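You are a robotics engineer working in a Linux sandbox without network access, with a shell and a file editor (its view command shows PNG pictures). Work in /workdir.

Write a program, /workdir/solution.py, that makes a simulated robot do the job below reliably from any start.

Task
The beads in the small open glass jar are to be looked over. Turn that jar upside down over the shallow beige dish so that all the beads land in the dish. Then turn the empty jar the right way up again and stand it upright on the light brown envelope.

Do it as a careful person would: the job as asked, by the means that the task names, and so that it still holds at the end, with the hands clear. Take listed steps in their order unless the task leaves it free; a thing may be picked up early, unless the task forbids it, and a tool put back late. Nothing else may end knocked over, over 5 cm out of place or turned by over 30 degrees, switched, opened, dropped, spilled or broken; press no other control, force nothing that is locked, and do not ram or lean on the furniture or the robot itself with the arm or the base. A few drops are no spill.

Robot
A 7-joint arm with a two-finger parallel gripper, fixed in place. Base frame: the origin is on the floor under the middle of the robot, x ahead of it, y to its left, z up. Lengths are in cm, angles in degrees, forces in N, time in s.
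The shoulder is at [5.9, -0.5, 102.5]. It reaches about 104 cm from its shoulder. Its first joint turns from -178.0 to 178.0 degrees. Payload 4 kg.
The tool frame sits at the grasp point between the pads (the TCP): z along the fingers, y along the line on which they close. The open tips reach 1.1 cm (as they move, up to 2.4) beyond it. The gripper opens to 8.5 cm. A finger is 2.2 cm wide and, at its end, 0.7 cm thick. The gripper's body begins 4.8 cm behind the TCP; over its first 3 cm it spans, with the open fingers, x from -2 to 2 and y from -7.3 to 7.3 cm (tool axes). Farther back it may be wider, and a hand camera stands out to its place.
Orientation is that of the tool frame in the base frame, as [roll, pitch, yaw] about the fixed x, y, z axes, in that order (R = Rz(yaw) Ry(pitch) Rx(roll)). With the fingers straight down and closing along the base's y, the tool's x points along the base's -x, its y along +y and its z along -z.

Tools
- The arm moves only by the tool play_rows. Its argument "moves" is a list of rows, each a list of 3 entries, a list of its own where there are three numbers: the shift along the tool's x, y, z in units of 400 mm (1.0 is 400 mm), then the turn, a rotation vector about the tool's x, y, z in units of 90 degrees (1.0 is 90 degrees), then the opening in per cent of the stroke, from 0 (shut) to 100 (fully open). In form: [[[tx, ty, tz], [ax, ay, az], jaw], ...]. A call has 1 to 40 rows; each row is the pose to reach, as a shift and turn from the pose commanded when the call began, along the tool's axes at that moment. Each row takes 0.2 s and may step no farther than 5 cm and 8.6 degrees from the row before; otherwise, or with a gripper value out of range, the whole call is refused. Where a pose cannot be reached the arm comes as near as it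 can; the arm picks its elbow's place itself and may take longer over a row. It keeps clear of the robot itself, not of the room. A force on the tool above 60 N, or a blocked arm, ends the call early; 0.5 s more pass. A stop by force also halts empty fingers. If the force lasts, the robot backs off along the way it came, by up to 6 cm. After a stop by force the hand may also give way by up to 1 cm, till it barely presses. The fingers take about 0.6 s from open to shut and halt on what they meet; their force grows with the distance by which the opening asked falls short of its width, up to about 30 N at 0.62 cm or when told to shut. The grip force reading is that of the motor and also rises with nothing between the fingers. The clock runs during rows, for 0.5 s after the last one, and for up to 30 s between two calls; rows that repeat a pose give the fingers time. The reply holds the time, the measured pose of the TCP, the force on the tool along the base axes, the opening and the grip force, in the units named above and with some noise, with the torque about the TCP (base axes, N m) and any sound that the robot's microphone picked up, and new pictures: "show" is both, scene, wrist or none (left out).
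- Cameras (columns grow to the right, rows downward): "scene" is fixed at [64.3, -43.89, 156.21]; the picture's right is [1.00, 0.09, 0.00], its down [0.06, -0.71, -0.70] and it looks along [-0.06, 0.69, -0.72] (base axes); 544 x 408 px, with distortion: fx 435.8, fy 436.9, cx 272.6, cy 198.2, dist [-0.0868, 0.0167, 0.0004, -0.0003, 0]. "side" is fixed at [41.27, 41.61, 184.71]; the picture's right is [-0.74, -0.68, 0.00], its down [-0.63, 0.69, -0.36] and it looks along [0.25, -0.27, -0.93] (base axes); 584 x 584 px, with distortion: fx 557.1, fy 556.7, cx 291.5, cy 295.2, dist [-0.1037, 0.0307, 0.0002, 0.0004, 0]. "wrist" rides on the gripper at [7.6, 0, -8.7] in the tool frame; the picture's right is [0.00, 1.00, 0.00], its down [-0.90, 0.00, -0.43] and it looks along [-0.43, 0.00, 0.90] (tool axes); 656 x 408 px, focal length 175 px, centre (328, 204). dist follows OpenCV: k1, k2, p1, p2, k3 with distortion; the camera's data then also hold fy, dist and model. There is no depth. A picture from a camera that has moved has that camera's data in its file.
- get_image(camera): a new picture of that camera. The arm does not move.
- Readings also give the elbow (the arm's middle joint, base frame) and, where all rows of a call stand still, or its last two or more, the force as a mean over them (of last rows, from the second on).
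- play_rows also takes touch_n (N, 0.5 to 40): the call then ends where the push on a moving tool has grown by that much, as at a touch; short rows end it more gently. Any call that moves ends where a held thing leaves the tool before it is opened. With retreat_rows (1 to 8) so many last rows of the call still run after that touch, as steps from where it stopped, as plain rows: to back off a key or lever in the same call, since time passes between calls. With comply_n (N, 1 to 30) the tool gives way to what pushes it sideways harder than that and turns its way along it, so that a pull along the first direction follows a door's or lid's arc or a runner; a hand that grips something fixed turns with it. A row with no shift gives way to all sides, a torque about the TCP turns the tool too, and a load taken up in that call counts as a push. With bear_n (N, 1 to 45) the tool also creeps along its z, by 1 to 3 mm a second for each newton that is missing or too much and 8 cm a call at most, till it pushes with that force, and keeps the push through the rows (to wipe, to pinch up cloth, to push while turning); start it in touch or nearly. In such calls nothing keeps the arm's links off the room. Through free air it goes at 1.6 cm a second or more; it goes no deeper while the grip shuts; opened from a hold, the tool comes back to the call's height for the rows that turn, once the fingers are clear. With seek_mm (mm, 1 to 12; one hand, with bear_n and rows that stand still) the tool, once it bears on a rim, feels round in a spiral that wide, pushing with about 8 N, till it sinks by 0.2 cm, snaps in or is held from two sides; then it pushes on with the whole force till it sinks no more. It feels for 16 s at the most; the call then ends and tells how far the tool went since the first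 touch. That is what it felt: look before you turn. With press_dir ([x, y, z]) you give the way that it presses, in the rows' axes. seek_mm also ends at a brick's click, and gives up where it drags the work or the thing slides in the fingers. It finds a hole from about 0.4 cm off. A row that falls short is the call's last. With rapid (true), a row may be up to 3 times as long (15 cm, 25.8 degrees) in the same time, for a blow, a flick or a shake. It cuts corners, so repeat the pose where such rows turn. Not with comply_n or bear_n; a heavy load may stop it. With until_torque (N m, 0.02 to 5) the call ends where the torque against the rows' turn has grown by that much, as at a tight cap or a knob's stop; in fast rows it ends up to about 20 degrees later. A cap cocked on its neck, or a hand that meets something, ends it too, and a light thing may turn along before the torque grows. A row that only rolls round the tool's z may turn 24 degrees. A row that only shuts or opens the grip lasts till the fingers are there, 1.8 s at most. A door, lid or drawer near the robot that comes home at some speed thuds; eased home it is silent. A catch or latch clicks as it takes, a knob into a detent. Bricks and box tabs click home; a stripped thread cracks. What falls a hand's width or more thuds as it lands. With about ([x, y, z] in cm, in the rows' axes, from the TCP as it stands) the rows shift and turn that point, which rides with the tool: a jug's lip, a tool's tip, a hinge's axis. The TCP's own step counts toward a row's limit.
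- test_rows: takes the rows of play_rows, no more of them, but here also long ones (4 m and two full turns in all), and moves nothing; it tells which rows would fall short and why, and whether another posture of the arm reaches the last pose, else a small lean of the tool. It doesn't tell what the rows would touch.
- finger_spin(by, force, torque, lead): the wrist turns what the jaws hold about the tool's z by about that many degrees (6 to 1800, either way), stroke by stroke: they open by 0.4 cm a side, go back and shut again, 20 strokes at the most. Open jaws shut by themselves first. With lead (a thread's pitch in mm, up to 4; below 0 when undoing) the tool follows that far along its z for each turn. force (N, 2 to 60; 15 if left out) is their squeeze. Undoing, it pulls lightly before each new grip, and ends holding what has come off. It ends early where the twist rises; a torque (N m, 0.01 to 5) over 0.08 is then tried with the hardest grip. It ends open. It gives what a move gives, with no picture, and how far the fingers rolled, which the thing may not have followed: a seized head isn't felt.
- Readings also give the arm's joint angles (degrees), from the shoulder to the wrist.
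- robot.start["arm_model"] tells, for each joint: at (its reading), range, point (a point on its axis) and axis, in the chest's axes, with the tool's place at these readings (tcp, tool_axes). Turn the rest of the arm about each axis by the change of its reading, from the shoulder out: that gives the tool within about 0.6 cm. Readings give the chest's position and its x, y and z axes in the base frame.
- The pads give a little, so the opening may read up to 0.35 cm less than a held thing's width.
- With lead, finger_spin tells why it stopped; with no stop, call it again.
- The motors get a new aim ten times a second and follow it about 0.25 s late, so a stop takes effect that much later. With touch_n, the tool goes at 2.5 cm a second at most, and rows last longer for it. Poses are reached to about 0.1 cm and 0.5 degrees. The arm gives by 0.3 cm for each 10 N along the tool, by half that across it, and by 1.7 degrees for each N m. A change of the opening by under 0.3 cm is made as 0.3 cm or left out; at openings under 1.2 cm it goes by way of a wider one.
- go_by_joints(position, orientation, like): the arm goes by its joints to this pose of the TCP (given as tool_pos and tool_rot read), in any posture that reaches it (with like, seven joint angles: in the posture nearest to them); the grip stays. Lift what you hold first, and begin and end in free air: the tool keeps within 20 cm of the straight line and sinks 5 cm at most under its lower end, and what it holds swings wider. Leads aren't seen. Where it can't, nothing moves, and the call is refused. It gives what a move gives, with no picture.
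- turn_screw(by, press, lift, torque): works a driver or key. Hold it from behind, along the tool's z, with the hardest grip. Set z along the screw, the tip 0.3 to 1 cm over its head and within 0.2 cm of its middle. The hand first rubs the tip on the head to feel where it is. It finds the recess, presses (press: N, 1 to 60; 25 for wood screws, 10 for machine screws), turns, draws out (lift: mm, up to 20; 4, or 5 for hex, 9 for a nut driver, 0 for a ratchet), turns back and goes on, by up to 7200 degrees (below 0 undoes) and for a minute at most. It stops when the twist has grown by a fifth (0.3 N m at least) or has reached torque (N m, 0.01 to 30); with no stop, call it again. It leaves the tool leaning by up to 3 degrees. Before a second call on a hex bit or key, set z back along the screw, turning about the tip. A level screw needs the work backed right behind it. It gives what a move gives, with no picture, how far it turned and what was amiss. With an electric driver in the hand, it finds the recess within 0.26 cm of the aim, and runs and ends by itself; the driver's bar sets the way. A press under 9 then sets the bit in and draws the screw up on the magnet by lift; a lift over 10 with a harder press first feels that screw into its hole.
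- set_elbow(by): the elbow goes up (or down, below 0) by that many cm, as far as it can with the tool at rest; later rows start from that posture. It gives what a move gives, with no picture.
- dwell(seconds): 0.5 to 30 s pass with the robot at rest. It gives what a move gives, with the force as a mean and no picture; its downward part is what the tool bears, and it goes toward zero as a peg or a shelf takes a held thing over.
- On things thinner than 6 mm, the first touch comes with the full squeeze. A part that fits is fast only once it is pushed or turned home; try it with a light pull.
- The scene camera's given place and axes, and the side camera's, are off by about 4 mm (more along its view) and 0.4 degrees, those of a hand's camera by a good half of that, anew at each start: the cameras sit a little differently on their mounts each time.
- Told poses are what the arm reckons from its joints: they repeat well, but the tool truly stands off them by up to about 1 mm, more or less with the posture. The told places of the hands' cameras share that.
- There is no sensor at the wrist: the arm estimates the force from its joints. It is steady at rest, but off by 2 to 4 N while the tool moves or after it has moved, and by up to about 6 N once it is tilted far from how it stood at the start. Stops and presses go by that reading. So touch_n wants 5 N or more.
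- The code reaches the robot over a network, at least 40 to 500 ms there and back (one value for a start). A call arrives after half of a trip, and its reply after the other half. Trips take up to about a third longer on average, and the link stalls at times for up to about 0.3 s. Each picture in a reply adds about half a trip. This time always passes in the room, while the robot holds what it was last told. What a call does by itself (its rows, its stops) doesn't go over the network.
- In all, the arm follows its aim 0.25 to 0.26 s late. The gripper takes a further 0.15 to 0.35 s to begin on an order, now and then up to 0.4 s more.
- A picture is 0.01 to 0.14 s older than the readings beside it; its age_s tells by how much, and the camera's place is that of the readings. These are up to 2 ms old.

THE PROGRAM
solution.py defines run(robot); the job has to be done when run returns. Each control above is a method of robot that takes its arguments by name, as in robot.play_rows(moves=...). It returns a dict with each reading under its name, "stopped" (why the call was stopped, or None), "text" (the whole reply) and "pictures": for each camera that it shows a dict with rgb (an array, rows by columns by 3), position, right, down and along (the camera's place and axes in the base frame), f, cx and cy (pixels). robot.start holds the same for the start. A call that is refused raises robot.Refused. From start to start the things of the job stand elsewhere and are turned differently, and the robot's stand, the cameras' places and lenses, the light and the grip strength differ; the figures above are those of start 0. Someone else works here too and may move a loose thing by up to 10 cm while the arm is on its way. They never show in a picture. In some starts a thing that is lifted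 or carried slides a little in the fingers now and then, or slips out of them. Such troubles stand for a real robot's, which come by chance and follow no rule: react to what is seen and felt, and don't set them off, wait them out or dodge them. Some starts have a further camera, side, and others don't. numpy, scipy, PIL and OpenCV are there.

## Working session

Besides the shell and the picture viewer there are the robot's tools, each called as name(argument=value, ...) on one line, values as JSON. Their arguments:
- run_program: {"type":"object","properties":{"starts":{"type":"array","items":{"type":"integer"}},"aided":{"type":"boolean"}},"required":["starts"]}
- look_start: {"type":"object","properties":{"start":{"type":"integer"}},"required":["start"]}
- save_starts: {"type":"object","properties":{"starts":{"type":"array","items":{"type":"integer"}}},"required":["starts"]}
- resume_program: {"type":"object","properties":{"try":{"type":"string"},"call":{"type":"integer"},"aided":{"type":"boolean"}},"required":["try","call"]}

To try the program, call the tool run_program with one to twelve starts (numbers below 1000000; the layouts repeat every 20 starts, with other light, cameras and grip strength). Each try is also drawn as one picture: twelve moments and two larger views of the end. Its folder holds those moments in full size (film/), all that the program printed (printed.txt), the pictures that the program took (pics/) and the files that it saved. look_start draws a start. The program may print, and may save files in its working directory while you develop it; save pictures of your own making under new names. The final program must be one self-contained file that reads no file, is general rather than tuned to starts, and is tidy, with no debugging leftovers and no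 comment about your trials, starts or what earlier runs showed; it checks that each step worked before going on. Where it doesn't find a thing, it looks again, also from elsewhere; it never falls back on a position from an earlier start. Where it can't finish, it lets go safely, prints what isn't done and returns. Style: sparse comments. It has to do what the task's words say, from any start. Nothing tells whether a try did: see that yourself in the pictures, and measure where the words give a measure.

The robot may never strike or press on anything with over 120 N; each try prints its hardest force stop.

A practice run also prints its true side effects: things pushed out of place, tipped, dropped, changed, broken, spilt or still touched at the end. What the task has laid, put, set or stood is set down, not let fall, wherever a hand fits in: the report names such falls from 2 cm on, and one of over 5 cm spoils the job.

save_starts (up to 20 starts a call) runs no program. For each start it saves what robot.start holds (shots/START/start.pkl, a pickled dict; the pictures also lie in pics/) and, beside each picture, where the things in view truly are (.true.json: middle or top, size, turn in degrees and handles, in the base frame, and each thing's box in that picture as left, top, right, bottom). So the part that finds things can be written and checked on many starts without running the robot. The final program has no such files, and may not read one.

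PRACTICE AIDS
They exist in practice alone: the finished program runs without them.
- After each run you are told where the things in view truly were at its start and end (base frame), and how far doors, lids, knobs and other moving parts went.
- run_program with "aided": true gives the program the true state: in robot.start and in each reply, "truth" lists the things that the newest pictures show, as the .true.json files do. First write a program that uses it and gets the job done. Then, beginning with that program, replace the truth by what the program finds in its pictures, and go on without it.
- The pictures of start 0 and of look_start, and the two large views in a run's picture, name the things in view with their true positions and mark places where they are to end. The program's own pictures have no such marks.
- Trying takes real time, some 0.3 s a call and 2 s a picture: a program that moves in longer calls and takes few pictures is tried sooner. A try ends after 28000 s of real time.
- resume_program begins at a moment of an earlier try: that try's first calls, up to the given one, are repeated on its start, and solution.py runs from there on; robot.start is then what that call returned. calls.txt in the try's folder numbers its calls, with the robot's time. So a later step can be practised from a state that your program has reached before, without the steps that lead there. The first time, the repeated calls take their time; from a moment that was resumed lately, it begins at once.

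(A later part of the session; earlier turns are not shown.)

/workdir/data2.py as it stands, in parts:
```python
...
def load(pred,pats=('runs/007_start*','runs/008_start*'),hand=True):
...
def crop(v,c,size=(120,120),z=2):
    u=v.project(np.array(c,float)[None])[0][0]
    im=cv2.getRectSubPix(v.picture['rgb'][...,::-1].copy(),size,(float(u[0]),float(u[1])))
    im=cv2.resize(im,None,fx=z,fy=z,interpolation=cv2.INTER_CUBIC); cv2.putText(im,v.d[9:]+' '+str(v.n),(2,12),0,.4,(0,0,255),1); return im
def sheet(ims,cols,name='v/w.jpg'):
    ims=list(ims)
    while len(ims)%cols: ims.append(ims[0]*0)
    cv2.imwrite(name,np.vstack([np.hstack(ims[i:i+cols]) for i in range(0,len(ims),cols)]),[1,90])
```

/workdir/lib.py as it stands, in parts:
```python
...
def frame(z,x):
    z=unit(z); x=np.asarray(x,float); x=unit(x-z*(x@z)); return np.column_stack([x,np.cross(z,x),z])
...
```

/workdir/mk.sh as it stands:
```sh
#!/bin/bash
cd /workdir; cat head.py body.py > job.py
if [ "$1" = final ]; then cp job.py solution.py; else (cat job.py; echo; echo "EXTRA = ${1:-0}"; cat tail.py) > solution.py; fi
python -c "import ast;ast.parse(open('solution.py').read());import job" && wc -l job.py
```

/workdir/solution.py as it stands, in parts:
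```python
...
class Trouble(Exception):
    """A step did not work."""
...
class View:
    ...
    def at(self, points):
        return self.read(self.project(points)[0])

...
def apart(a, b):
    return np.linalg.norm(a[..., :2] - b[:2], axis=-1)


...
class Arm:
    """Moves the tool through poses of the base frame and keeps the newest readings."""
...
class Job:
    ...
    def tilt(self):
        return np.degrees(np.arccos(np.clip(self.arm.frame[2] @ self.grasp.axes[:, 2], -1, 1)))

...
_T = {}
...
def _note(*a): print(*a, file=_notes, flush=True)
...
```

```bash
cd /workdir; python summ.py 010 | cut -c1-230; grep -A1 -h "left the" runs/009*/notes.txt runs/010*/notes.txt | cut -c1-150;  grep -h "survey IMG" runs/010_start{38,40}/notes.txt runs/009_start32/notes.txt | cut -c1-60; python - <<'EOF'
from data2 import *
V=load(lambda e:e['tag'] in('pour',''),('runs/009_start*','runs/010_start*'))
ims=[]
for d in dict.fromkeys(v.d for v in V):
    v=[v for v in V if v.d==d and v.tag=='pour'][-1]
    ims.append(cv2.resize(crop(v,v.T['scrap dish']['centre'],(280,240),1),(210,180),interpolation=cv2.INTER_AREA))
sheet(ims,6)
EOF
```

```text
start31     ez 104 grip 39 jar_ 0.64/0.2 dish 0.36/0.3 enve 0.61/0.1 held 1.14/0.0 fits  ih [0.1 0.1 0.4] shorts 1
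start38     ez 101 grip 26 jar_ 0.57/0.4 dish 0.66/0.6 enve 0.84/0.4 held 1.17/0.0 fits 1.73 -0.03 0.15 17.38|1.48 -0.02 -0.38 17.38 ih [0.1 0.1 0.4] shorts 1
start39     ez 100 grip 26 jar_ 0.60/0.2 dish 0.74/0.2 enve 0.61/0.2 held 1.11/0.0 fits 0.73 0. -0.34 25.25 ih [-0.9  0.1  0.6] shorts 1
start40     ez 95 grip 31 jar_ 0.66/0.2 dish 0.68/0.8 enve 0.83/0.2 held 1.21/0.0 fits 1.09 -0.01 -0.57 20.|1.58 0. -0.38 21.5|1.02 0. -0.64 25.62 ih [-0.8  0.1  0.4] shorts 1
start41     ez 106 grip 34 jar_ 0.59/0.3 dish 0.62/0.1 enve 0.60/0.3 held 1.06/0.0 fits  ih [0.  0.  0.2] shorts 1
start42     ez 104 grip 41 jar_ 0.52/0.1 dish 0.55/0.2 enve 0.66/0.1 held 1.04/0.0 fits  ih [-0.  -0.1  0.2] shorts 1
start43     ez 105 grip 43 jar_ 0.59/0.2 dish 0.58/0.2 enve 0.61/0.3 held 1.10/0.0 fits  ih [0.1 0.  0.3] shorts 1
start44     ez 111 grip 21 jar_ 0.68/0.1 dish 0.65/0.2 enve 0.70/0.1 held 1.20/0.0 fits  ih [0.1 0.1 0.3] shorts 1
start45     ez 107 grip 28 jar_ 0.69/0.1 dish 0.71/0.2 enve 0.65/0.1 held 1.22/0.0 fits  ih [ 0.1 -0.   0.5] shorts 1
start46     ez 98 grip 20 jar_ 0.56/0.2 dish 0.69/0.5 enve 0.72/0.1 held 1.21/0.0 fits 0.12 0.03 -0.62 34.25 ih [-1.3 -0.1  0.3] shorts 1
start47     ez 99 grip 26 jar_ 0.49/0.1 dish 0.70/0.1 enve 0.49/0.4 held 1.14/0.0 fits  ih [ 0.1 -0.1  0.4] shorts 1
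start48     ez 96 grip 37 jar_ 0.53/0.1 dish 0.71/0.3 enve 0.75/0.1 held 1.14/0.0 fits 2.23 0.03 -0.57 16.62|1. 0.01 -1.15 19.25 ih [-0.5  0.  -0.3] shorts 1
11 pick play 21.0 [47.95, 23.38, 87.43] th1 [76, 57, 20, 97, 52, 68, -146] ez 125.21 w 3.77 0.2 F [1, 1, -2] stopped in row 5: the held thing left the
12 let_go play 22.4 [47.93, 23.36, 87.46] th1 [76, 57, 20, 97, 52, 69, -146] ez 125.19 w 8.48 0.0 F [1, 1, -2] 
--
13 pour/aim/beside_dish/carry play 24.9 [65.68, 7.14, 87.6] th0 [49, 64, 26, 78, 51, 66, -131] ez 120.5 w 3.75 0.9 F [-1, 0, 1] stopped in row 7: the 
14 let_go play 26.6 [65.67, 7.14, 87.55] th0 [49, 64, 26, 78, 51, 66, -131] ez 120.5 w 8.52 0.2 F [-2, 0, 1] 
--
28 pour/aim/beside_dish/carry play 47.6 [64.25, 1.43, 87.77] th0 [40, 67, 24, 68, 45, 78, -128] ez 118.7 w 3.81 0.1 F [0, -1, 2] stopped in row 10: th
29 let_go play 49.3 [64.24, 1.43, 87.74] th0 [40, 67, 24, 68, 45, 78, -129] ez 118.7 w 8.49 0.1 F [-2, -1, 0] 
--
11 pick play 19.8 [61.48, 20.99, 87.56] th1 [64, 59, 23, 90, 63, 59, -140] ez 123.7 w 3.75 0.2 F [0, 0, -2] stopped in row 5: the held thing left the 
12 let_go play 21.4 [61.47, 20.99, 87.57] th1 [64, 59, 23, 90, 63, 59, -140] ez 123.7 w 8.53 0.0 F [0, 0, -2] 
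2 survey IMG jar [67.5, 11.6, 83.1] 0 ih [10.6  5.5 31.5] di
17 survey IMG jar [66.6, 6.2, 83.1] 0 ih [ 9.8 11.  31.1] di
32 survey IMG jar [64.7, 1.9, 83.1] 0 ih [ 8.  15.1 30.4] di
2 survey IMG jar [61.7, 20.8, 83.1] 0 ih [ 5.4 -3.7 29. ] di
15 survey IMG jar [61.5, 20.5, 83.1] 0 ih [ 5.1 -3.5 28.9] d
2 survey IMG jar [48.2, 23.1, 83.1] 0 ih [-6.7 -5.9 23.2] di
15 survey IMG jar [48.2, 23.2, 83.1] 0 ih [-6.8 -6.2 23.2] d
```

View /workdir/v/w.jpg

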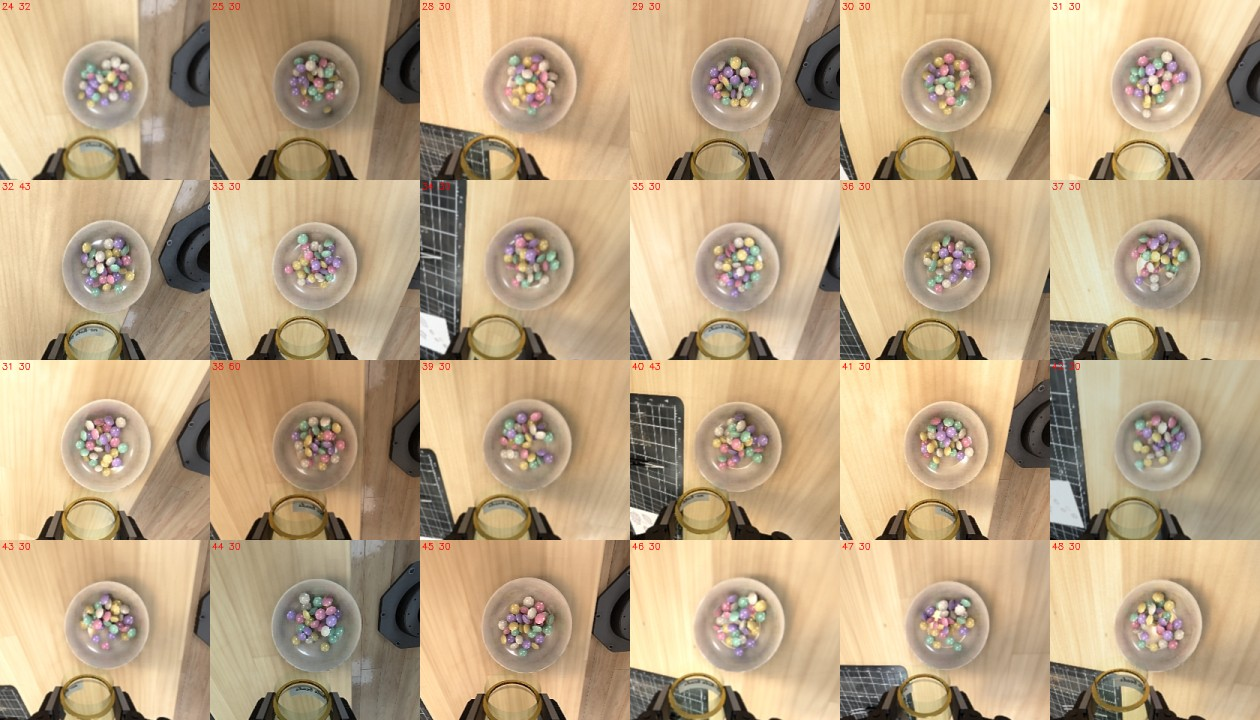

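```bash
cd /workdir; python - <<'EOF'
import json,glob
D=[]
for i in range(20):
    for f in glob.glob(f'shots/{i}/pics/*.true.json'):
        d=json.load(open(f)); d=d if isinstance(d,list) else d.get('things',d)
        c=[t['centre'][:2] for t in d if t['name']=='scrap dish']
        if c: D.append(c[0]); break
open('inject.py','w').write('''
_DISH = np.array(%s)
def _mode(): return int(np.argmin(apart(_DISH, np.array(_T['scrap dish']['centre']))))
_done = set()
def _once(m):
    if _mode() == m and m not in _done:
        _done.add(m); print('inject', m); _note('INJECT', m); return True
def _shift(j, n, d): j.at[n] = j.at[n].copy(); j.at[n][:2] += d
def _before(name, f):
    g = getattr(Job, name)
    def h(s, *a, **k):
        f(s, *a); return g(s, *a, **k)
    setattr(Job, name, h)
def _after(name, f):
    g = getattr(Job, name)
    def h(s, *a, **k):
        r = g(s, *a, **k); q = f(s, r, *a); return r if q is None else q
    setattr(Job, name, h)
_before('pick', lambda s: _once(0) and _shift(s, 'jar', [6, -7]))
_before('near_jar', lambda s, h, back, up, step: back == 7 and up == 0 and _once(1) and _shift(s, 'jar', [-3, 7]))
_before('aim', lambda s: _once(2) and _shift(s, 'dish', [-6, -8]))
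def _tr(s, r, name, view):
    if name == 'dish' and s.grasp and s.tilt() < 10:
        if _once(3): _shift(s, 'dish', [0, -9]); return 0
        if _once(4): _shift(s, 'dish', [9, 0]); return 0
        if _once(11): _shift(s, 'dish', [0, 9]); return 0
    if name == 'dish' and s.grasp and s.tilt() > 60 and _once(7): raise Trouble('injected')
    if name == 'envelope' and s.grasp and _once(6): _shift(s, 'envelope', [3, -7]); return 0
_after('track', _tr)
_before('place', lambda s: _once(5) and _shift(s, 'envelope', [8, -5]))
_n = [0]
def _bj(s, r):
    if _mode() == 8 and _n[0] < 3: _n[0] += 1; return True
_after('beads_in_jar', _bj)
_after('find', lambda s, r, name, *a: (r[0], 0.3) if _mode() == 9 and name == 'jar' else None)
_reaches = Arm.reaches
Arm.reaches = lambda s, poses: False if len(poses) > 30 and s.width < 6 and s.frame[2, 0] < 0.6 and _once(10) else _reaches(s, poses)
'''%D)
print(len(D))
EOF
./mk.sh 1; cat inject.py >> solution.py
```

```text
20
675 job.py
```

run_program(starts=[60,61,62,63,64,65,66,67,68,69,70,71], aided=true)

```text
start 60: the program ran to its end; ended at 97 s after 53 calls; force stops 0; side effects: none; picture: runs/011_start60/film.png
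truly, at the start (base frame, cm): bead jar middle [61.7, 20.8, 83.1], turned 85.0 degrees; scrap dish middle [75.9, -2.0, 81.5], turned 65.0 degrees; kraft envelope middle [69.0, 48.7, 80.0], turned -67.0 degrees
truly, at the end (base frame, cm): bead jar middle [69.1, 49.0, 83.2], turned 127.0 degrees; scrap dish middle [75.9, -2.0, 81.5], turned 65.0 degrees; kraft envelope middle [69.0, 48.7, 80.0], turned -67.0 degrees
truly, parts that move: tweezers leg turns from 0 (shut) to 4 (open) degrees: -0 at the start, -0 to -0 on the way, -0 at the end; clear press lid turns from 0 (shut) to 180 (open) degrees: -0 at the start, -0 to -0 on the way, -0 at the end
inject 0
Trouble: the jar is not seen from close by
Done.

start 61: the program ran to its end; ended at 146 s after 96 calls; force stops 0; side effects: none; picture: runs/011_start61/film.png
truly, at the start (base frame, cm): bead jar middle [61.0, 5.7, 83.1], turned -37.0 degrees; scrap dish middle [52.1, -4.7, 81.5], turned 76.0 degrees; kraft envelope middle [51.2, 24.1, 80.0], turned -79.0 degrees
truly, at the end (base frame, cm): bead jar middle [51.4, 24.1, 83.2], turned -30.0 degrees; scrap dish middle [52.1, -4.7, 81.5], turned 76.0 degrees; kraft envelope middle [51.3, 24.0, 80.0], turned -78.0 degrees; big acorn mask middle [77.2, 17.5, 80.2], turned -80.0 degrees; slim acorn mask middle [79.7, 16.8, 80.2], turned -80.0 degrees
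truly, parts that move: tweezers leg turns from 0 (shut) to 4 (open) degrees: -0 at the start, -0 to -0 on the way, -0 at the end; clear press lid turns from 0 (shut) to 180 (open) degrees: -0 at the start, -0 to -0 on the way, -0 at the end
inject 1
Trouble: the jar is not where it was
Trouble: the jar slipped out of the fingers
Trouble: the jar slipped out of the fingers
Trouble: the jar slipped out of the fingers
Done.

start 62: the program ran to its end; ended at 109 s after 63 calls; force stops 0; side effects: none; picture: runs/011_start62/film.png
truly, at the start (base frame, cm): bead jar middle [53.3, -1.0, 83.1], turned -135.0 degrees; scrap dish middle [67.8, 1.7, 81.5], turned 120.0 degrees; kraft envelope middle [63.5, 26.1, 80.0], turned 147.0 degrees
truly, at the end (base frame, cm): bead jar middle [63.4, 26.3, 83.2], turned -138.0 degrees; scrap dish middle [67.8, 1.7, 81.5], turned 120.0 degrees; kraft envelope middle [63.5, 26.1, 80.0], turned 147.0 degrees
truly, parts that move: tweezers leg turns from 0 (shut) to 4 (open) degrees: -0 at the start, -0 to -0 on the way, -0 at the end; clear press lid turns from 0 (shut) to 180 (open) degrees: -0 at the start, -0 to -0 on the way, -0 at the end
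inject 2
Trouble: the jar slipped out of the fingers
Done.

start 63: the program ran to its end; ended at 145 s after 82 calls; force stops 0; side effects: none; picture: runs/011_start63/film.png
truly, at the start (base frame, cm): bead jar middle [69.8, -0.1, 83.1], turned 104.0 degrees; scrap dish middle [63.9, -15.2, 81.5], turned -148.0 degrees; kraft envelope middle [67.1, 31.7, 80.0], turned 162.0 degrees
truly, at the end (base frame, cm): bead jar middle [67.3, 31.9, 83.2], turned 140.0 degrees; scrap dish middle [63.9, -15.2, 81.5], turned -148.0 degrees; kraft envelope middle [67.1, 31.7, 80.0], turned 162.0 degrees
truly, parts that move: tweezers leg turns from 0 (shut) to 4 (open) degrees: -0 at the start, -0 to -0 on the way, -0 at the end; clear press lid turns from 0 (shut) to 180 (open) degrees: -0 at the start, -0 to -0 on the way, -0 at the end
inject 3
Trouble: the dish was not seen under the jar
Done.

start 64: the program ran to its end; ended at 100 s after 54 calls; force stops 0; side effects: none; picture: runs/011_start64/film.png
truly, at the start (base frame, cm): bead jar middle [67.6, 10.9, 83.1], turned 10.0 degrees; scrap dish middle [54.1, -11.2, 81.5], turned 91.0 degrees; kraft envelope middle [61.6, 38.2, 80.0], turned -65.0 degrees
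truly, at the end (base frame, cm): bead jar middle [61.9, 38.3, 83.2], turned 28.0 degrees; scrap dish middle [54.1, -11.2, 81.5], turned 91.0 degrees; kraft envelope middle [61.6, 38.2, 80.0], turned -65.0 degrees
truly, parts that move: tweezers leg turns from 0 (shut) to 4 (open) degrees: -0 at the start, -0 to -0 on the way, -0 at the end; clear press lid turns from 0 (shut) to 180 (open) degrees: -0 at the start, -0 to -0 on the way, -0 at the end
inject 4
Done.

start 65: the program ran to its end; ended at 127 s after 73 calls; force stops 0; side effects: none; picture: runs/011_start65/film.png
truly, at the start (base frame, cm): bead jar middle [53.6, 16.2, 83.1], turned -135.0 degrees; scrap dish middle [57.4, -9.5, 81.5], turned 135.0 degrees; kraft envelope middle [56.2, 36.5, 80.0], turned 109.0 degrees
truly, at the end (base frame, cm): bead jar middle [56.1, 36.6, 83.2], turned -98.0 degrees; scrap dish middle [57.4, -9.5, 81.5], turned 135.0 degrees; kraft envelope middle [56.1, 36.5, 80.0], turned 109.0 degrees
truly, parts that move: tweezers leg turns from 0 (shut) to 4 (open) degrees: -0 at the start, -0 to -0 on the way, -0 at the end; clear press lid turns from 0 (shut) to 180 (open) degrees: -0 at the start, -0 to -0 on the way, -0 at the end
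inject 5
Trouble: the envelope is not seen under the jar
Done.

start 66: the program ran to its end; ended at 156 s after 72 calls; force stops 0; side effects: none; picture: runs/011_start66/film.png
truly, at the start (base frame, cm): bead jar middle [61.6, 20.2, 83.1], turned 23.0 degrees; scrap dish middle [79.2, -15.9, 81.5], turned -4.0 degrees; kraft envelope middle [71.8, 49.9, 80.0], turned 34.0 degrees
truly, at the end (base frame, cm): bead jar middle [71.8, 49.6, 83.2], turned 77.0 degrees; scrap dish middle [79.2, -15.9, 81.5], turned -4.0 degrees; kraft envelope middle [71.8, 49.9, 80.0], turned 34.0 degrees
truly, parts that move: tweezers leg turns from 0 (shut) to 4 (open) degrees: -0 at the start, -0 to -0 on the way, -0 at the end; clear press lid turns from 0 (shut) to 180 (open) degrees: -0 at the start, -0 to -0 on the way, -0 at the end
inject 6
Trouble: the envelope is not seen under the jar
Done.

start 67: the program ran to its end; ended at 127 s after 72 calls; force stops 0; side effects: none; picture: runs/011_start67/film.png
truly, at the start (base frame, cm): bead jar middle [64.2, 8.7, 83.1], turned 125.0 degrees; scrap dish middle [66.7, -12.1, 81.5], turned 121.0 degrees; kraft envelope middle [61.4, 26.4, 80.0], turned 66.0 degrees
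truly, at the end (base frame, cm): bead jar middle [61.7, 26.1, 83.2], turned 135.0 degrees; scrap dish middle [66.7, -12.1, 81.5], turned 121.0 degrees; kraft envelope middle [61.4, 26.4, 80.0], turned 66.0 degrees; big acorn mask middle [77.2, 22.5, 80.2], turned -80.0 degrees; slim acorn mask middle [79.7, 21.8, 80.2], turned -80.0 degrees
truly, parts that move: tweezers leg turns from 0 (shut) to 4 (open) degrees: -0 at the start, -0 to -0 on the way, -0 at the end; clear press lid turns from 0 (shut) to 180 (open) degrees: -0 at the start, -0 to -0 on the way, -0 at the end
inject 7
Trouble: injected
Done.

start 68: the program ran to its end; ended at 198 s after 109 calls; force stops 0; side effects: none; picture: runs/011_start68/film.png
truly, at the start (base frame, cm): bead jar middle [57.0, 15.7, 83.1], turned 2.0 degrees; scrap dish middle [77.9, -14.1, 81.5], turned 86.0 degrees; kraft envelope middle [73.3, 28.2, 80.0], turned -161.0 degrees
truly, at the end (base frame, cm): bead jar middle [73.4, 27.8, 83.2], turned 27.0 degrees; scrap dish middle [77.9, -14.1, 81.5], turned 86.0 degrees; kraft envelope middle [73.3, 28.2, 80.0], turned -161.0 degrees
truly, parts that move: tweezers leg turns from 0 (shut) to 4 (open) degrees: -0 at the start, -0 to -0 on the way, -0 at the end; clear press lid turns from 0 (shut) to 180 (open) degrees: -0 at the start, -0 to -0 on the way, -0 at the end
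Trouble: the jar was not seen empty and upside down
Trouble: the jar is not where it was
Done.

start 69: the program ran to its end; ended at 263 s after 146 calls; force stops 0; side effects: none; picture: runs/011_start69/film.png
truly, at the start (base frame, cm): bead jar middle [73.6, 24.1, 83.1], turned -21.0 degrees; scrap dish middle [55.2, 3.6, 81.5], turned -127.0 degrees; kraft envelope middle [66.5, 41.5, 80.0], turned -109.0 degrees
truly, at the end (base frame, cm): bead jar middle [73.6, 24.1, 83.1], turned -21.0 degrees; scrap dish middle [55.2, 3.6, 81.5], turned -127.0 degrees; kraft envelope middle [66.5, 41.5, 80.0], turned -109.0 degrees
truly, parts that move: tweezers leg turns from 0 (shut) to 4 (open) degrees: -0 at the start, -0 to -0 on the way, -0 at the end; clear press lid turns from 0 (shut) to 180 (open) degrees: -0 at the start, -0 to -0 on the way, -0 at the end
Trouble: cannot see the jar
Trouble: cannot see the jar
Trouble: cannot see the jar
Trouble: cannot see the jar
Trouble: cannot see the jar
Trouble: cannot see the jar
Trouble: cannot see the jar
Trouble: cannot see the jar
Not done: emptying the jar, getting the beads into the dish, standing the jar on the envelope

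start 70: the program ran to its end; ended at 112 s after 55 calls; force stops 0; side effects: none; picture: runs/011_start70/film.png
truly, at the start (base frame, cm): bead jar middle [58.4, 33.1, 83.1], turned 166.0 degrees; scrap dish middle [66.1, -1.7, 81.5], turned 52.0 degrees; kraft envelope middle [67.8, 48.2, 80.0], turned -77.0 degrees
truly, at the end (base frame, cm): bead jar middle [68.3, 48.1, 83.2], turned -167.0 degrees; scrap dish middle [66.1, -1.7, 81.5], turned 52.0 degrees; kraft envelope middle [67.8, 48.2, 80.0], turned -77.0 degrees
truly, parts that move: clear press lid turns from 0 (shut) to 180 (open) degrees: -0 at the start, -0 to -0 on the way, -0 at the end; tweezers leg turns from 0 (shut) to 4 (open) degrees: -0 at the start, -0 to -0 on the way, -0 at the end
inject 10
Done.

start 71: the program ran to its end; ended at 116 s after 54 calls; force stops 0; side effects: none; picture: runs/011_start71/film.png
truly, at the start (base frame, cm): bead jar middle [77.5, 37.9, 83.1], turned -32.0 degrees; scrap dish middle [61.5, 11.1, 81.5], turned -111.0 degrees; kraft envelope middle [68.1, 57.0, 80.0], turned 49.0 degrees
truly, at the end (base frame, cm): bead jar middle [68.1, 56.7, 83.2], turned -14.0 degrees; scrap dish middle [61.5, 11.1, 81.5], turned -111.0 degrees; kraft envelope middle [68.1, 57.0, 80.0], turned 49.0 degrees
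truly, parts that move: clear press lid turns from 0 (shut) to 180 (open) degrees: -0 at the start, -0 to -0 on the way, -0 at the end; tweezers leg turns from 0 (shut) to 4 (open) degrees: -0 at the start, -0 to -0 on the way, -0 at the end
inject 11
Done.
```

```bash
cd /workdir && cat mk.sh && wc -l head.py body.py && cat head.py
```

```text
#!/bin/bash
cd /workdir; cat head.py body.py > job.py
if [ "$1" = final ]; then cp job.py solution.py; else (cat job.py; echo; echo "EXTRA = ${1:-0}"; cat tail.py) > solution.py; fi
python -c "import ast;ast.parse(open('solution.py').read());import job" && wc -l job.py
  268 head.py
  407 body.py
  675 total
"""Pours the beads from the glass jar into the dish and stands the jar on the envelope (cm, degrees)."""
import contextlib
import itertools

import cv2
import numpy as np
from scipy.spatial.transform import Rotation

UP = np.array([0.0, 0.0, 1.0])
SHOULDER = np.array([6.0, 0.0])
TABLE = 80.0
JAR_R, JAR_H, LIP_R = 2.6, 6.3, 1.85
RING_R, RING_H = 2.0, 4.75
DISH_R, DISH_H = 4.47, 3.05
ENVELOPE = np.array([14.6, 11.1])

OPEN, SHUT = 100, 44
GRIP_HEIGHT, GRIP_DEPTH, GRIP_PITCH = 3.2, 0.3, 20.0
CARRY, POUR, OVER_RIM, OVER_TABLE = 4.4, 4.1, 3.6, 1.0
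LIP_SHORT, SAFE_TILT = 1.8, 75
SURE = {"jar": 0.38, "dish": 0.52, "envelope": 0.52}


class Trouble(Exception):
    """A step did not work."""


def rot(axis, degrees):
    return Rotation.from_euler(axis, degrees, degrees=True).as_matrix()


def box(xs, ys, zs):
    return np.array(list(itertools.product(xs, ys, zs)), float)


def circle(r, z, n):
    t = (np.arange(n) + 0.5) * 2 * np.pi / n
    return np.column_stack([r * np.cos(t), r * np.sin(t), np.full(n, z)])


def grid(*axes):
    return np.stack(np.meshgrid(*axes, indexing="ij"), -1).reshape(-1, len(axes))


def climb(score, x, step, rounds=6):
    """Pattern search for the nearest top of a score that takes many guesses at once."""
    x, step = np.array(x, float), np.array(step, float)
    offsets = grid(*[[0, -1, 1]] * len(x))
    for _ in range(rounds):
        for _ in range(5):
            values = score(x + offsets * step)
            best = int(np.argmax(values))
            x = x + offsets[best] * step
            if best == 0:
                break
        step = step / 2
    return x, float(values[best])


def search(coarse, fine, guesses, step, tries=4):
    """Refines the best few separate guesses and returns the winner with its score."""
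    values = np.concatenate([coarse(guesses[i:i + 2000]) for i in range(0, len(guesses), 2000)])
    found = []
    for _ in range(tries):
        x = guesses[np.argmax(values)]
        values[(np.abs(guesses - x) <= 3.1 * np.array(step)).all(1)] = -np.inf
        found.append(climb(fine, climb(coarse, x, np.array(step) / 2, 1)[0], np.array(step) / 2, 4))
    return max(found, key=lambda f: f[1])


class View:
    """A picture that is read at points of the base frame, as log brightness, yellowness and greenness."""

    def __init__(self, picture, shift=0.0):
        self.picture = picture
        self.eye = np.array(picture["position"], float) + shift
        self.axes = np.array([picture["right"], picture["down"], picture["along"]], float)
        r, g, b = cv2.split(np.log(cv2.GaussianBlur(picture["rgb"].astype(np.float32), (0, 0), 0.7) + 8))
        self.layers = cv2.merge([g, (r + g) / 2 - b, g - 0.6 * r - 0.4 * b, np.ones_like(g)])
        self.tint = np.median(self.layers[::4, ::4, 2])

    def project(self, points):
        p = self.picture
        x, y, depth = np.moveaxis(((points - self.eye) @ self.axes.T).astype(np.float32), -1, 0)
        behind = depth < 1
        depth = np.maximum(depth, 1)
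        x, y = x / depth, y / depth
        if p.get("dist") is not None:
            k1, k2, p1, p2, k3 = p["dist"]
            r2 = x * x + y * y
            behind |= r2 > 1.5
            k = 1 + r2 * (k1 + r2 * (k2 + r2 * k3))
            x, y = x * k + 2 * p1 * x * y + p2 * (r2 + 2 * x * x), y * k + p1 * (r2 + 2 * y * y) + 2 * p2 * x * y
        pixels = np.stack([p["f"] * x + p["cx"] - 0.5, p.get("fy", p["f"]) * y + p["cy"] - 0.5], -1)
        pixels[behind] = -1e3
        return pixels.astype(np.float32), p["f"] / depth

    def hide(self, points):
        hull = cv2.convexHull(self.project(points)[0].round().astype(np.int32))
        mask = cv2.fillConvexPoly(np.zeros(self.layers.shape[:2], np.uint8), hull, 1)
        self.layers[cv2.dilate(mask, np.ones((5, 5), np.uint8)) > 0, 3] = 0

    def read(self, pixels):
        return cv2.remap(self.layers, pixels, None, cv2.INTER_LINEAR)

    def at(self, points):
        return self.read(self.project(points)[0])

    def across(self, points, tangents, gap, least=1.3):
        """Layers inside, on and outside outlines that run anticlockwise, and where all three are seen."""
        pixels, scale = self.project(points)
        along = self.project(points + 0.1 * tangents)[0] - pixels
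        along /= np.linalg.norm(along, axis=-1, keepdims=True) + 1e-6
        out = along[..., ::-1] * np.float32([-1, 1]) * np.maximum(gap * scale, least)[..., None].astype(np.float32)
        inner, on, outer = self.read(pixels - out), self.read(pixels), self.read(pixels + out)
        return inner, on, outer, inner[..., 3] + on[..., 3] + outer[..., 3] > 2.99


def share(values, seen, least):
    """Mean over the seen part of each outline, less where under the least share of it is seen."""
    return (values * seen).sum(-1) / np.maximum(seen.sum(-1), least * seen.shape[-1])


def level(xy, z):
    return np.column_stack([xy[:, :2], np.full(len(xy), z)])[:, None]


def ring_score(view, centres, frames, n, gap):
    """How far a circle stands out as the gold ring does: yellower than both sides, or glinting, or dark."""
    ring, turn = circle(RING_R, 0, n), np.swapaxes(frames, -1, -2)
    inner, on, outer, seen = view.across(centres + ring @ turn, np.cross(UP, ring) @ turn, gap, 1.8)
    a, b = on - inner, on - outer
    glint = np.maximum(np.minimum(a[..., 0], b[..., 0]), -np.maximum(a[..., 0], b[..., 0]))
    a, b = a[..., 1] + 2 * a[..., 2], b[..., 1] + 2 * b[..., 2]
    gold = 0.5 * np.minimum(a, b) + 0.25 * (a + b)
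    return share(np.tanh(4 * gold) / 4 + np.tanh(4 * np.maximum(gold, glint)) / 2, seen, 0.7)


def glass_score(view, xy):
    """How much greener the jar's neck looks than what lies round it."""
    neck = view.at(level(xy, TABLE + RING_H) + circle(RING_R, 0, 16))[..., 2]
    around = view.at(level(xy, TABLE + 2.5) + circle(5, 0, 16))[..., 2]
    return np.tanh((np.median(neck, -1) - np.median(around, -1)) / 0.08)


def band_score(view, centres, frames):
    """How sharply the two edges of the ring show."""
    total = 0
    for edge in (circle(1.82, 0.15, 64), circle(2.17, 0.1, 64)):
        turn = np.swapaxes(frames, -1, -2)
        inner, _, outer, seen = view.across(centres + edge @ turn, np.cross(UP, edge) @ turn, 0, 1.0)
        total += share(np.tanh(np.linalg.norm((inner - outer)[..., :3] * [1, 1.5, 3], axis=-1) / 0.4), seen, 0.7)
    return total / 2


def dish_score(view, xy, n, gap):
    rim = circle(DISH_R, 0, n)
    inner, _, outer, seen = view.across(level(xy, TABLE + DISH_H) + rim, np.cross(UP, rim), gap)
    step = outer - inner
    greyer = np.tanh((step[..., 1] + 1.5 * step[..., 2]) / 0.12)
    return share(np.where(step[..., 0] < -0.45, 0.4, np.where(step[..., 0] > 0.6, -0.3, greyer)), seen, 0.6)


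def envelope_score(view, poses, n, gap):
    t = np.linspace(-0.8, 0.8, n)
    a, b = ENVELOPE / 2
    edge = np.concatenate([a + 1j * b * t, -a * t + 1j * b])
    turn = np.exp(1j * np.radians(poses[:, 2:]))
    points, tangents = turn * np.r_[edge, -edge], turn * np.repeat([1j, -1, -1j, 1], n)
    points, tangents = (np.stack([v.real, v.imag, 0 * v.real], -1) for v in (points, tangents))
    centres = level(poses, TABLE + 0.1)
    inner, _, outer, seen = view.across(centres + points, tangents, gap)
    step, face = inner - outer, view.at(centres + 0.75 * points)
    browner = np.tanh(np.minimum(step[..., 1], step[..., 1] / 2 - step[..., 0]) / 0.12)
    other = (face[..., 0] - outer[..., 0] < -0.55) | (np.abs(face[..., 2] - outer[..., 2]) > 0.12)
    return share(np.where(other & (face[..., 3] > 0.99), -0.3, browner), seen, 0.6)


def bead_score(view, xy):
    """Near 1 where green and magenta specks lie close together, as the beads do."""
    heap = np.vstack([circle(r, z, n) for r, n in ((0.7, 5), (1.7, 11)) for z in (0.8, 2.2)])
    layers = view.at(level(xy, TABLE) + heap)
    tint, seen = layers[..., 2] - view.tint, layers[..., 3] > 0.99
    green, magenta = (share(np.clip(s * tint - 0.02, 0, 0.15), seen, 0.6) for s in (1, -1))
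    return np.tanh(np.sqrt(green * magenta) / 0.015)


def places(near, reach, step):
    n = int(reach / step)
    xy = step * grid(*[np.arange(-n, n + 1)] * 2)
    return xy[np.hypot(*xy.T) <= reach] + near[:2]


def find_jar(view, near, reach, full):
    def score(n, gap):
        return lambda xy: (ring_score(view, level(xy, TABLE + RING_H), np.eye(3), n, gap)
                           + glass_score(view, xy) / 4 + (0.3 * bead_score(view, xy) if full else 0))
    return search(score(16, 0.5), score(64, 0.35), places(near, reach, 0.3), [0.3, 0.3], 8)


def find_dish(view, near, reach):
    def score(n, gap):
        return lambda xy: dish_score(view, xy, n, gap)
    return search(score(24, 0.6), score(96, 0.15), places(near, reach, 0.6), [0.6, 0.6])


def find_envelope(view, near, reach):
    def score(n, gap):
        return lambda poses: envelope_score(view, poses, n, gap)
    xy = places(near, reach, 1.3)
    guesses = np.vstack([np.column_stack([xy, np.full(len(xy), a)]) for a in range(0, 180, 10)])
    return search(score(4, 1.1), score(16, 0.3), guesses, [1.3, 1.3, 10])


def hand_parts(width):
    w = width / 2
    parts = [box([-2, 2], [-4.2, 4.2], [-4.8, -9])]
    for s in (-1, 1):
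        parts += [box([-1.15, 1.15], [s * w, s * (w + 1.3)], [1.2 + 0.3 * (8.5 - width), -2.7]),
                  box([-1.9, 1.9], [s * (w + 0.3), s * (w + 3.4)], [-2.4 + 0.3 * (8.5 - width), -8])]
        parts.append(np.vstack([box([-1.9, 1.9], [s * (w + 0.3)], [-2.4]), box([-1.9, 1.9], [s * 0.8, s * 7], [-7])]))
    return parts


PAD_EDGES = np.array([[[-1.19, 0.5, -2.44], [-1.19, 0, -2.44]], [[-1.19, 0, -2.44], [-1.19, 0, 0.76]],
                      [[-0.79, 0, 1.16], [0.61, 0, 1.16]], [[0.91, 0, 1.06], [0.91, 0.7, 1.06]],
                      [[1.01, 0.72, 0.96], [1.01, 0.72, 0.26]]])


def camera_offset(view, p, frame, width):
    """How far the hand camera sits off its told place, in tool axes, from the outline of the open pads."""
    t = np.linspace(0.15, 0.85, 10)[:, None]
    points = np.vstack([a + t * (b - a) for a, b in PAD_EDGES]) + [0, width / 2, 0]
    tangents = np.repeat(PAD_EDGES[:, 1] - PAD_EDGES[:, 0], len(t), 0)
    points, tangents = np.vstack([points, points * [1, -1, 1]]), np.vstack([tangents, tangents * [-1, 1, -1]])

    def score(gap):
        def contrast(shifts):
            inner, _, outer, seen = view.across(p + (points - shifts[:, None]) @ frame.T, tangents @ frame.T, gap, 1.0)
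            return share(np.tanh((np.exp(inner[..., 0]) - np.exp(outer[..., 0])) / 80), seen, 1)
        return contrast
    return search(score(0.15), score(0.05), grid(*[np.arange(-0.9, 0.91, 0.15)] * 3), [0.15] * 3, 2)


def jar_axes(pitch):
    """The jar's axes in the tool frame when the fingers point down at it by this pitch."""
    s, c = np.sin(np.radians(pitch)), np.cos(np.radians(pitch))
    return np.moveaxis(np.array([[s, 0 * s, c], [0 * s, 0 * s - 1, 0 * s], [c, 0 * s, -s]]), (0, 1), (-2, -1))


def find_held_ring(view, p, frame, near):
    """The gold ring's middle in the tool frame and the fingers' pitch against the jar, with a score."""
    def placed(fits):
        return (p + fits[:, :3] @ frame.T)[:, None], frame @ jar_axes(fits[:, 3])

    def likely(fits):
        # A ring looks alike when tilted as far to the other side of the line of sight.
        return -0.004 * np.abs(fits[:, 3] - near[3]) - (np.abs(fits[:, 3] - GRIP_PITCH) > 22)

    def coarse(fits):
        return ring_score(view, *placed(fits), 24, 0.45) + likely(fits)

    def fine(fits):
        return band_score(view, *placed(fits)) + 0.65 * ring_score(view, *placed(fits), 64, 0.35) + likely(fits)
    shifts = np.arange(-2.1, 2.2, 0.3)
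    best = search(coarse, fine, near + grid(shifts, [0], shifts, np.arange(-18, 19, 6)), [0.3, 0.2, 0.3, 6], 3)
    same = climb(fine, near, [0.03, 0.03, 0.03, 0.3], 1)
    return best if best[1] > same[1] + 0.1 else (near, same[1])
```

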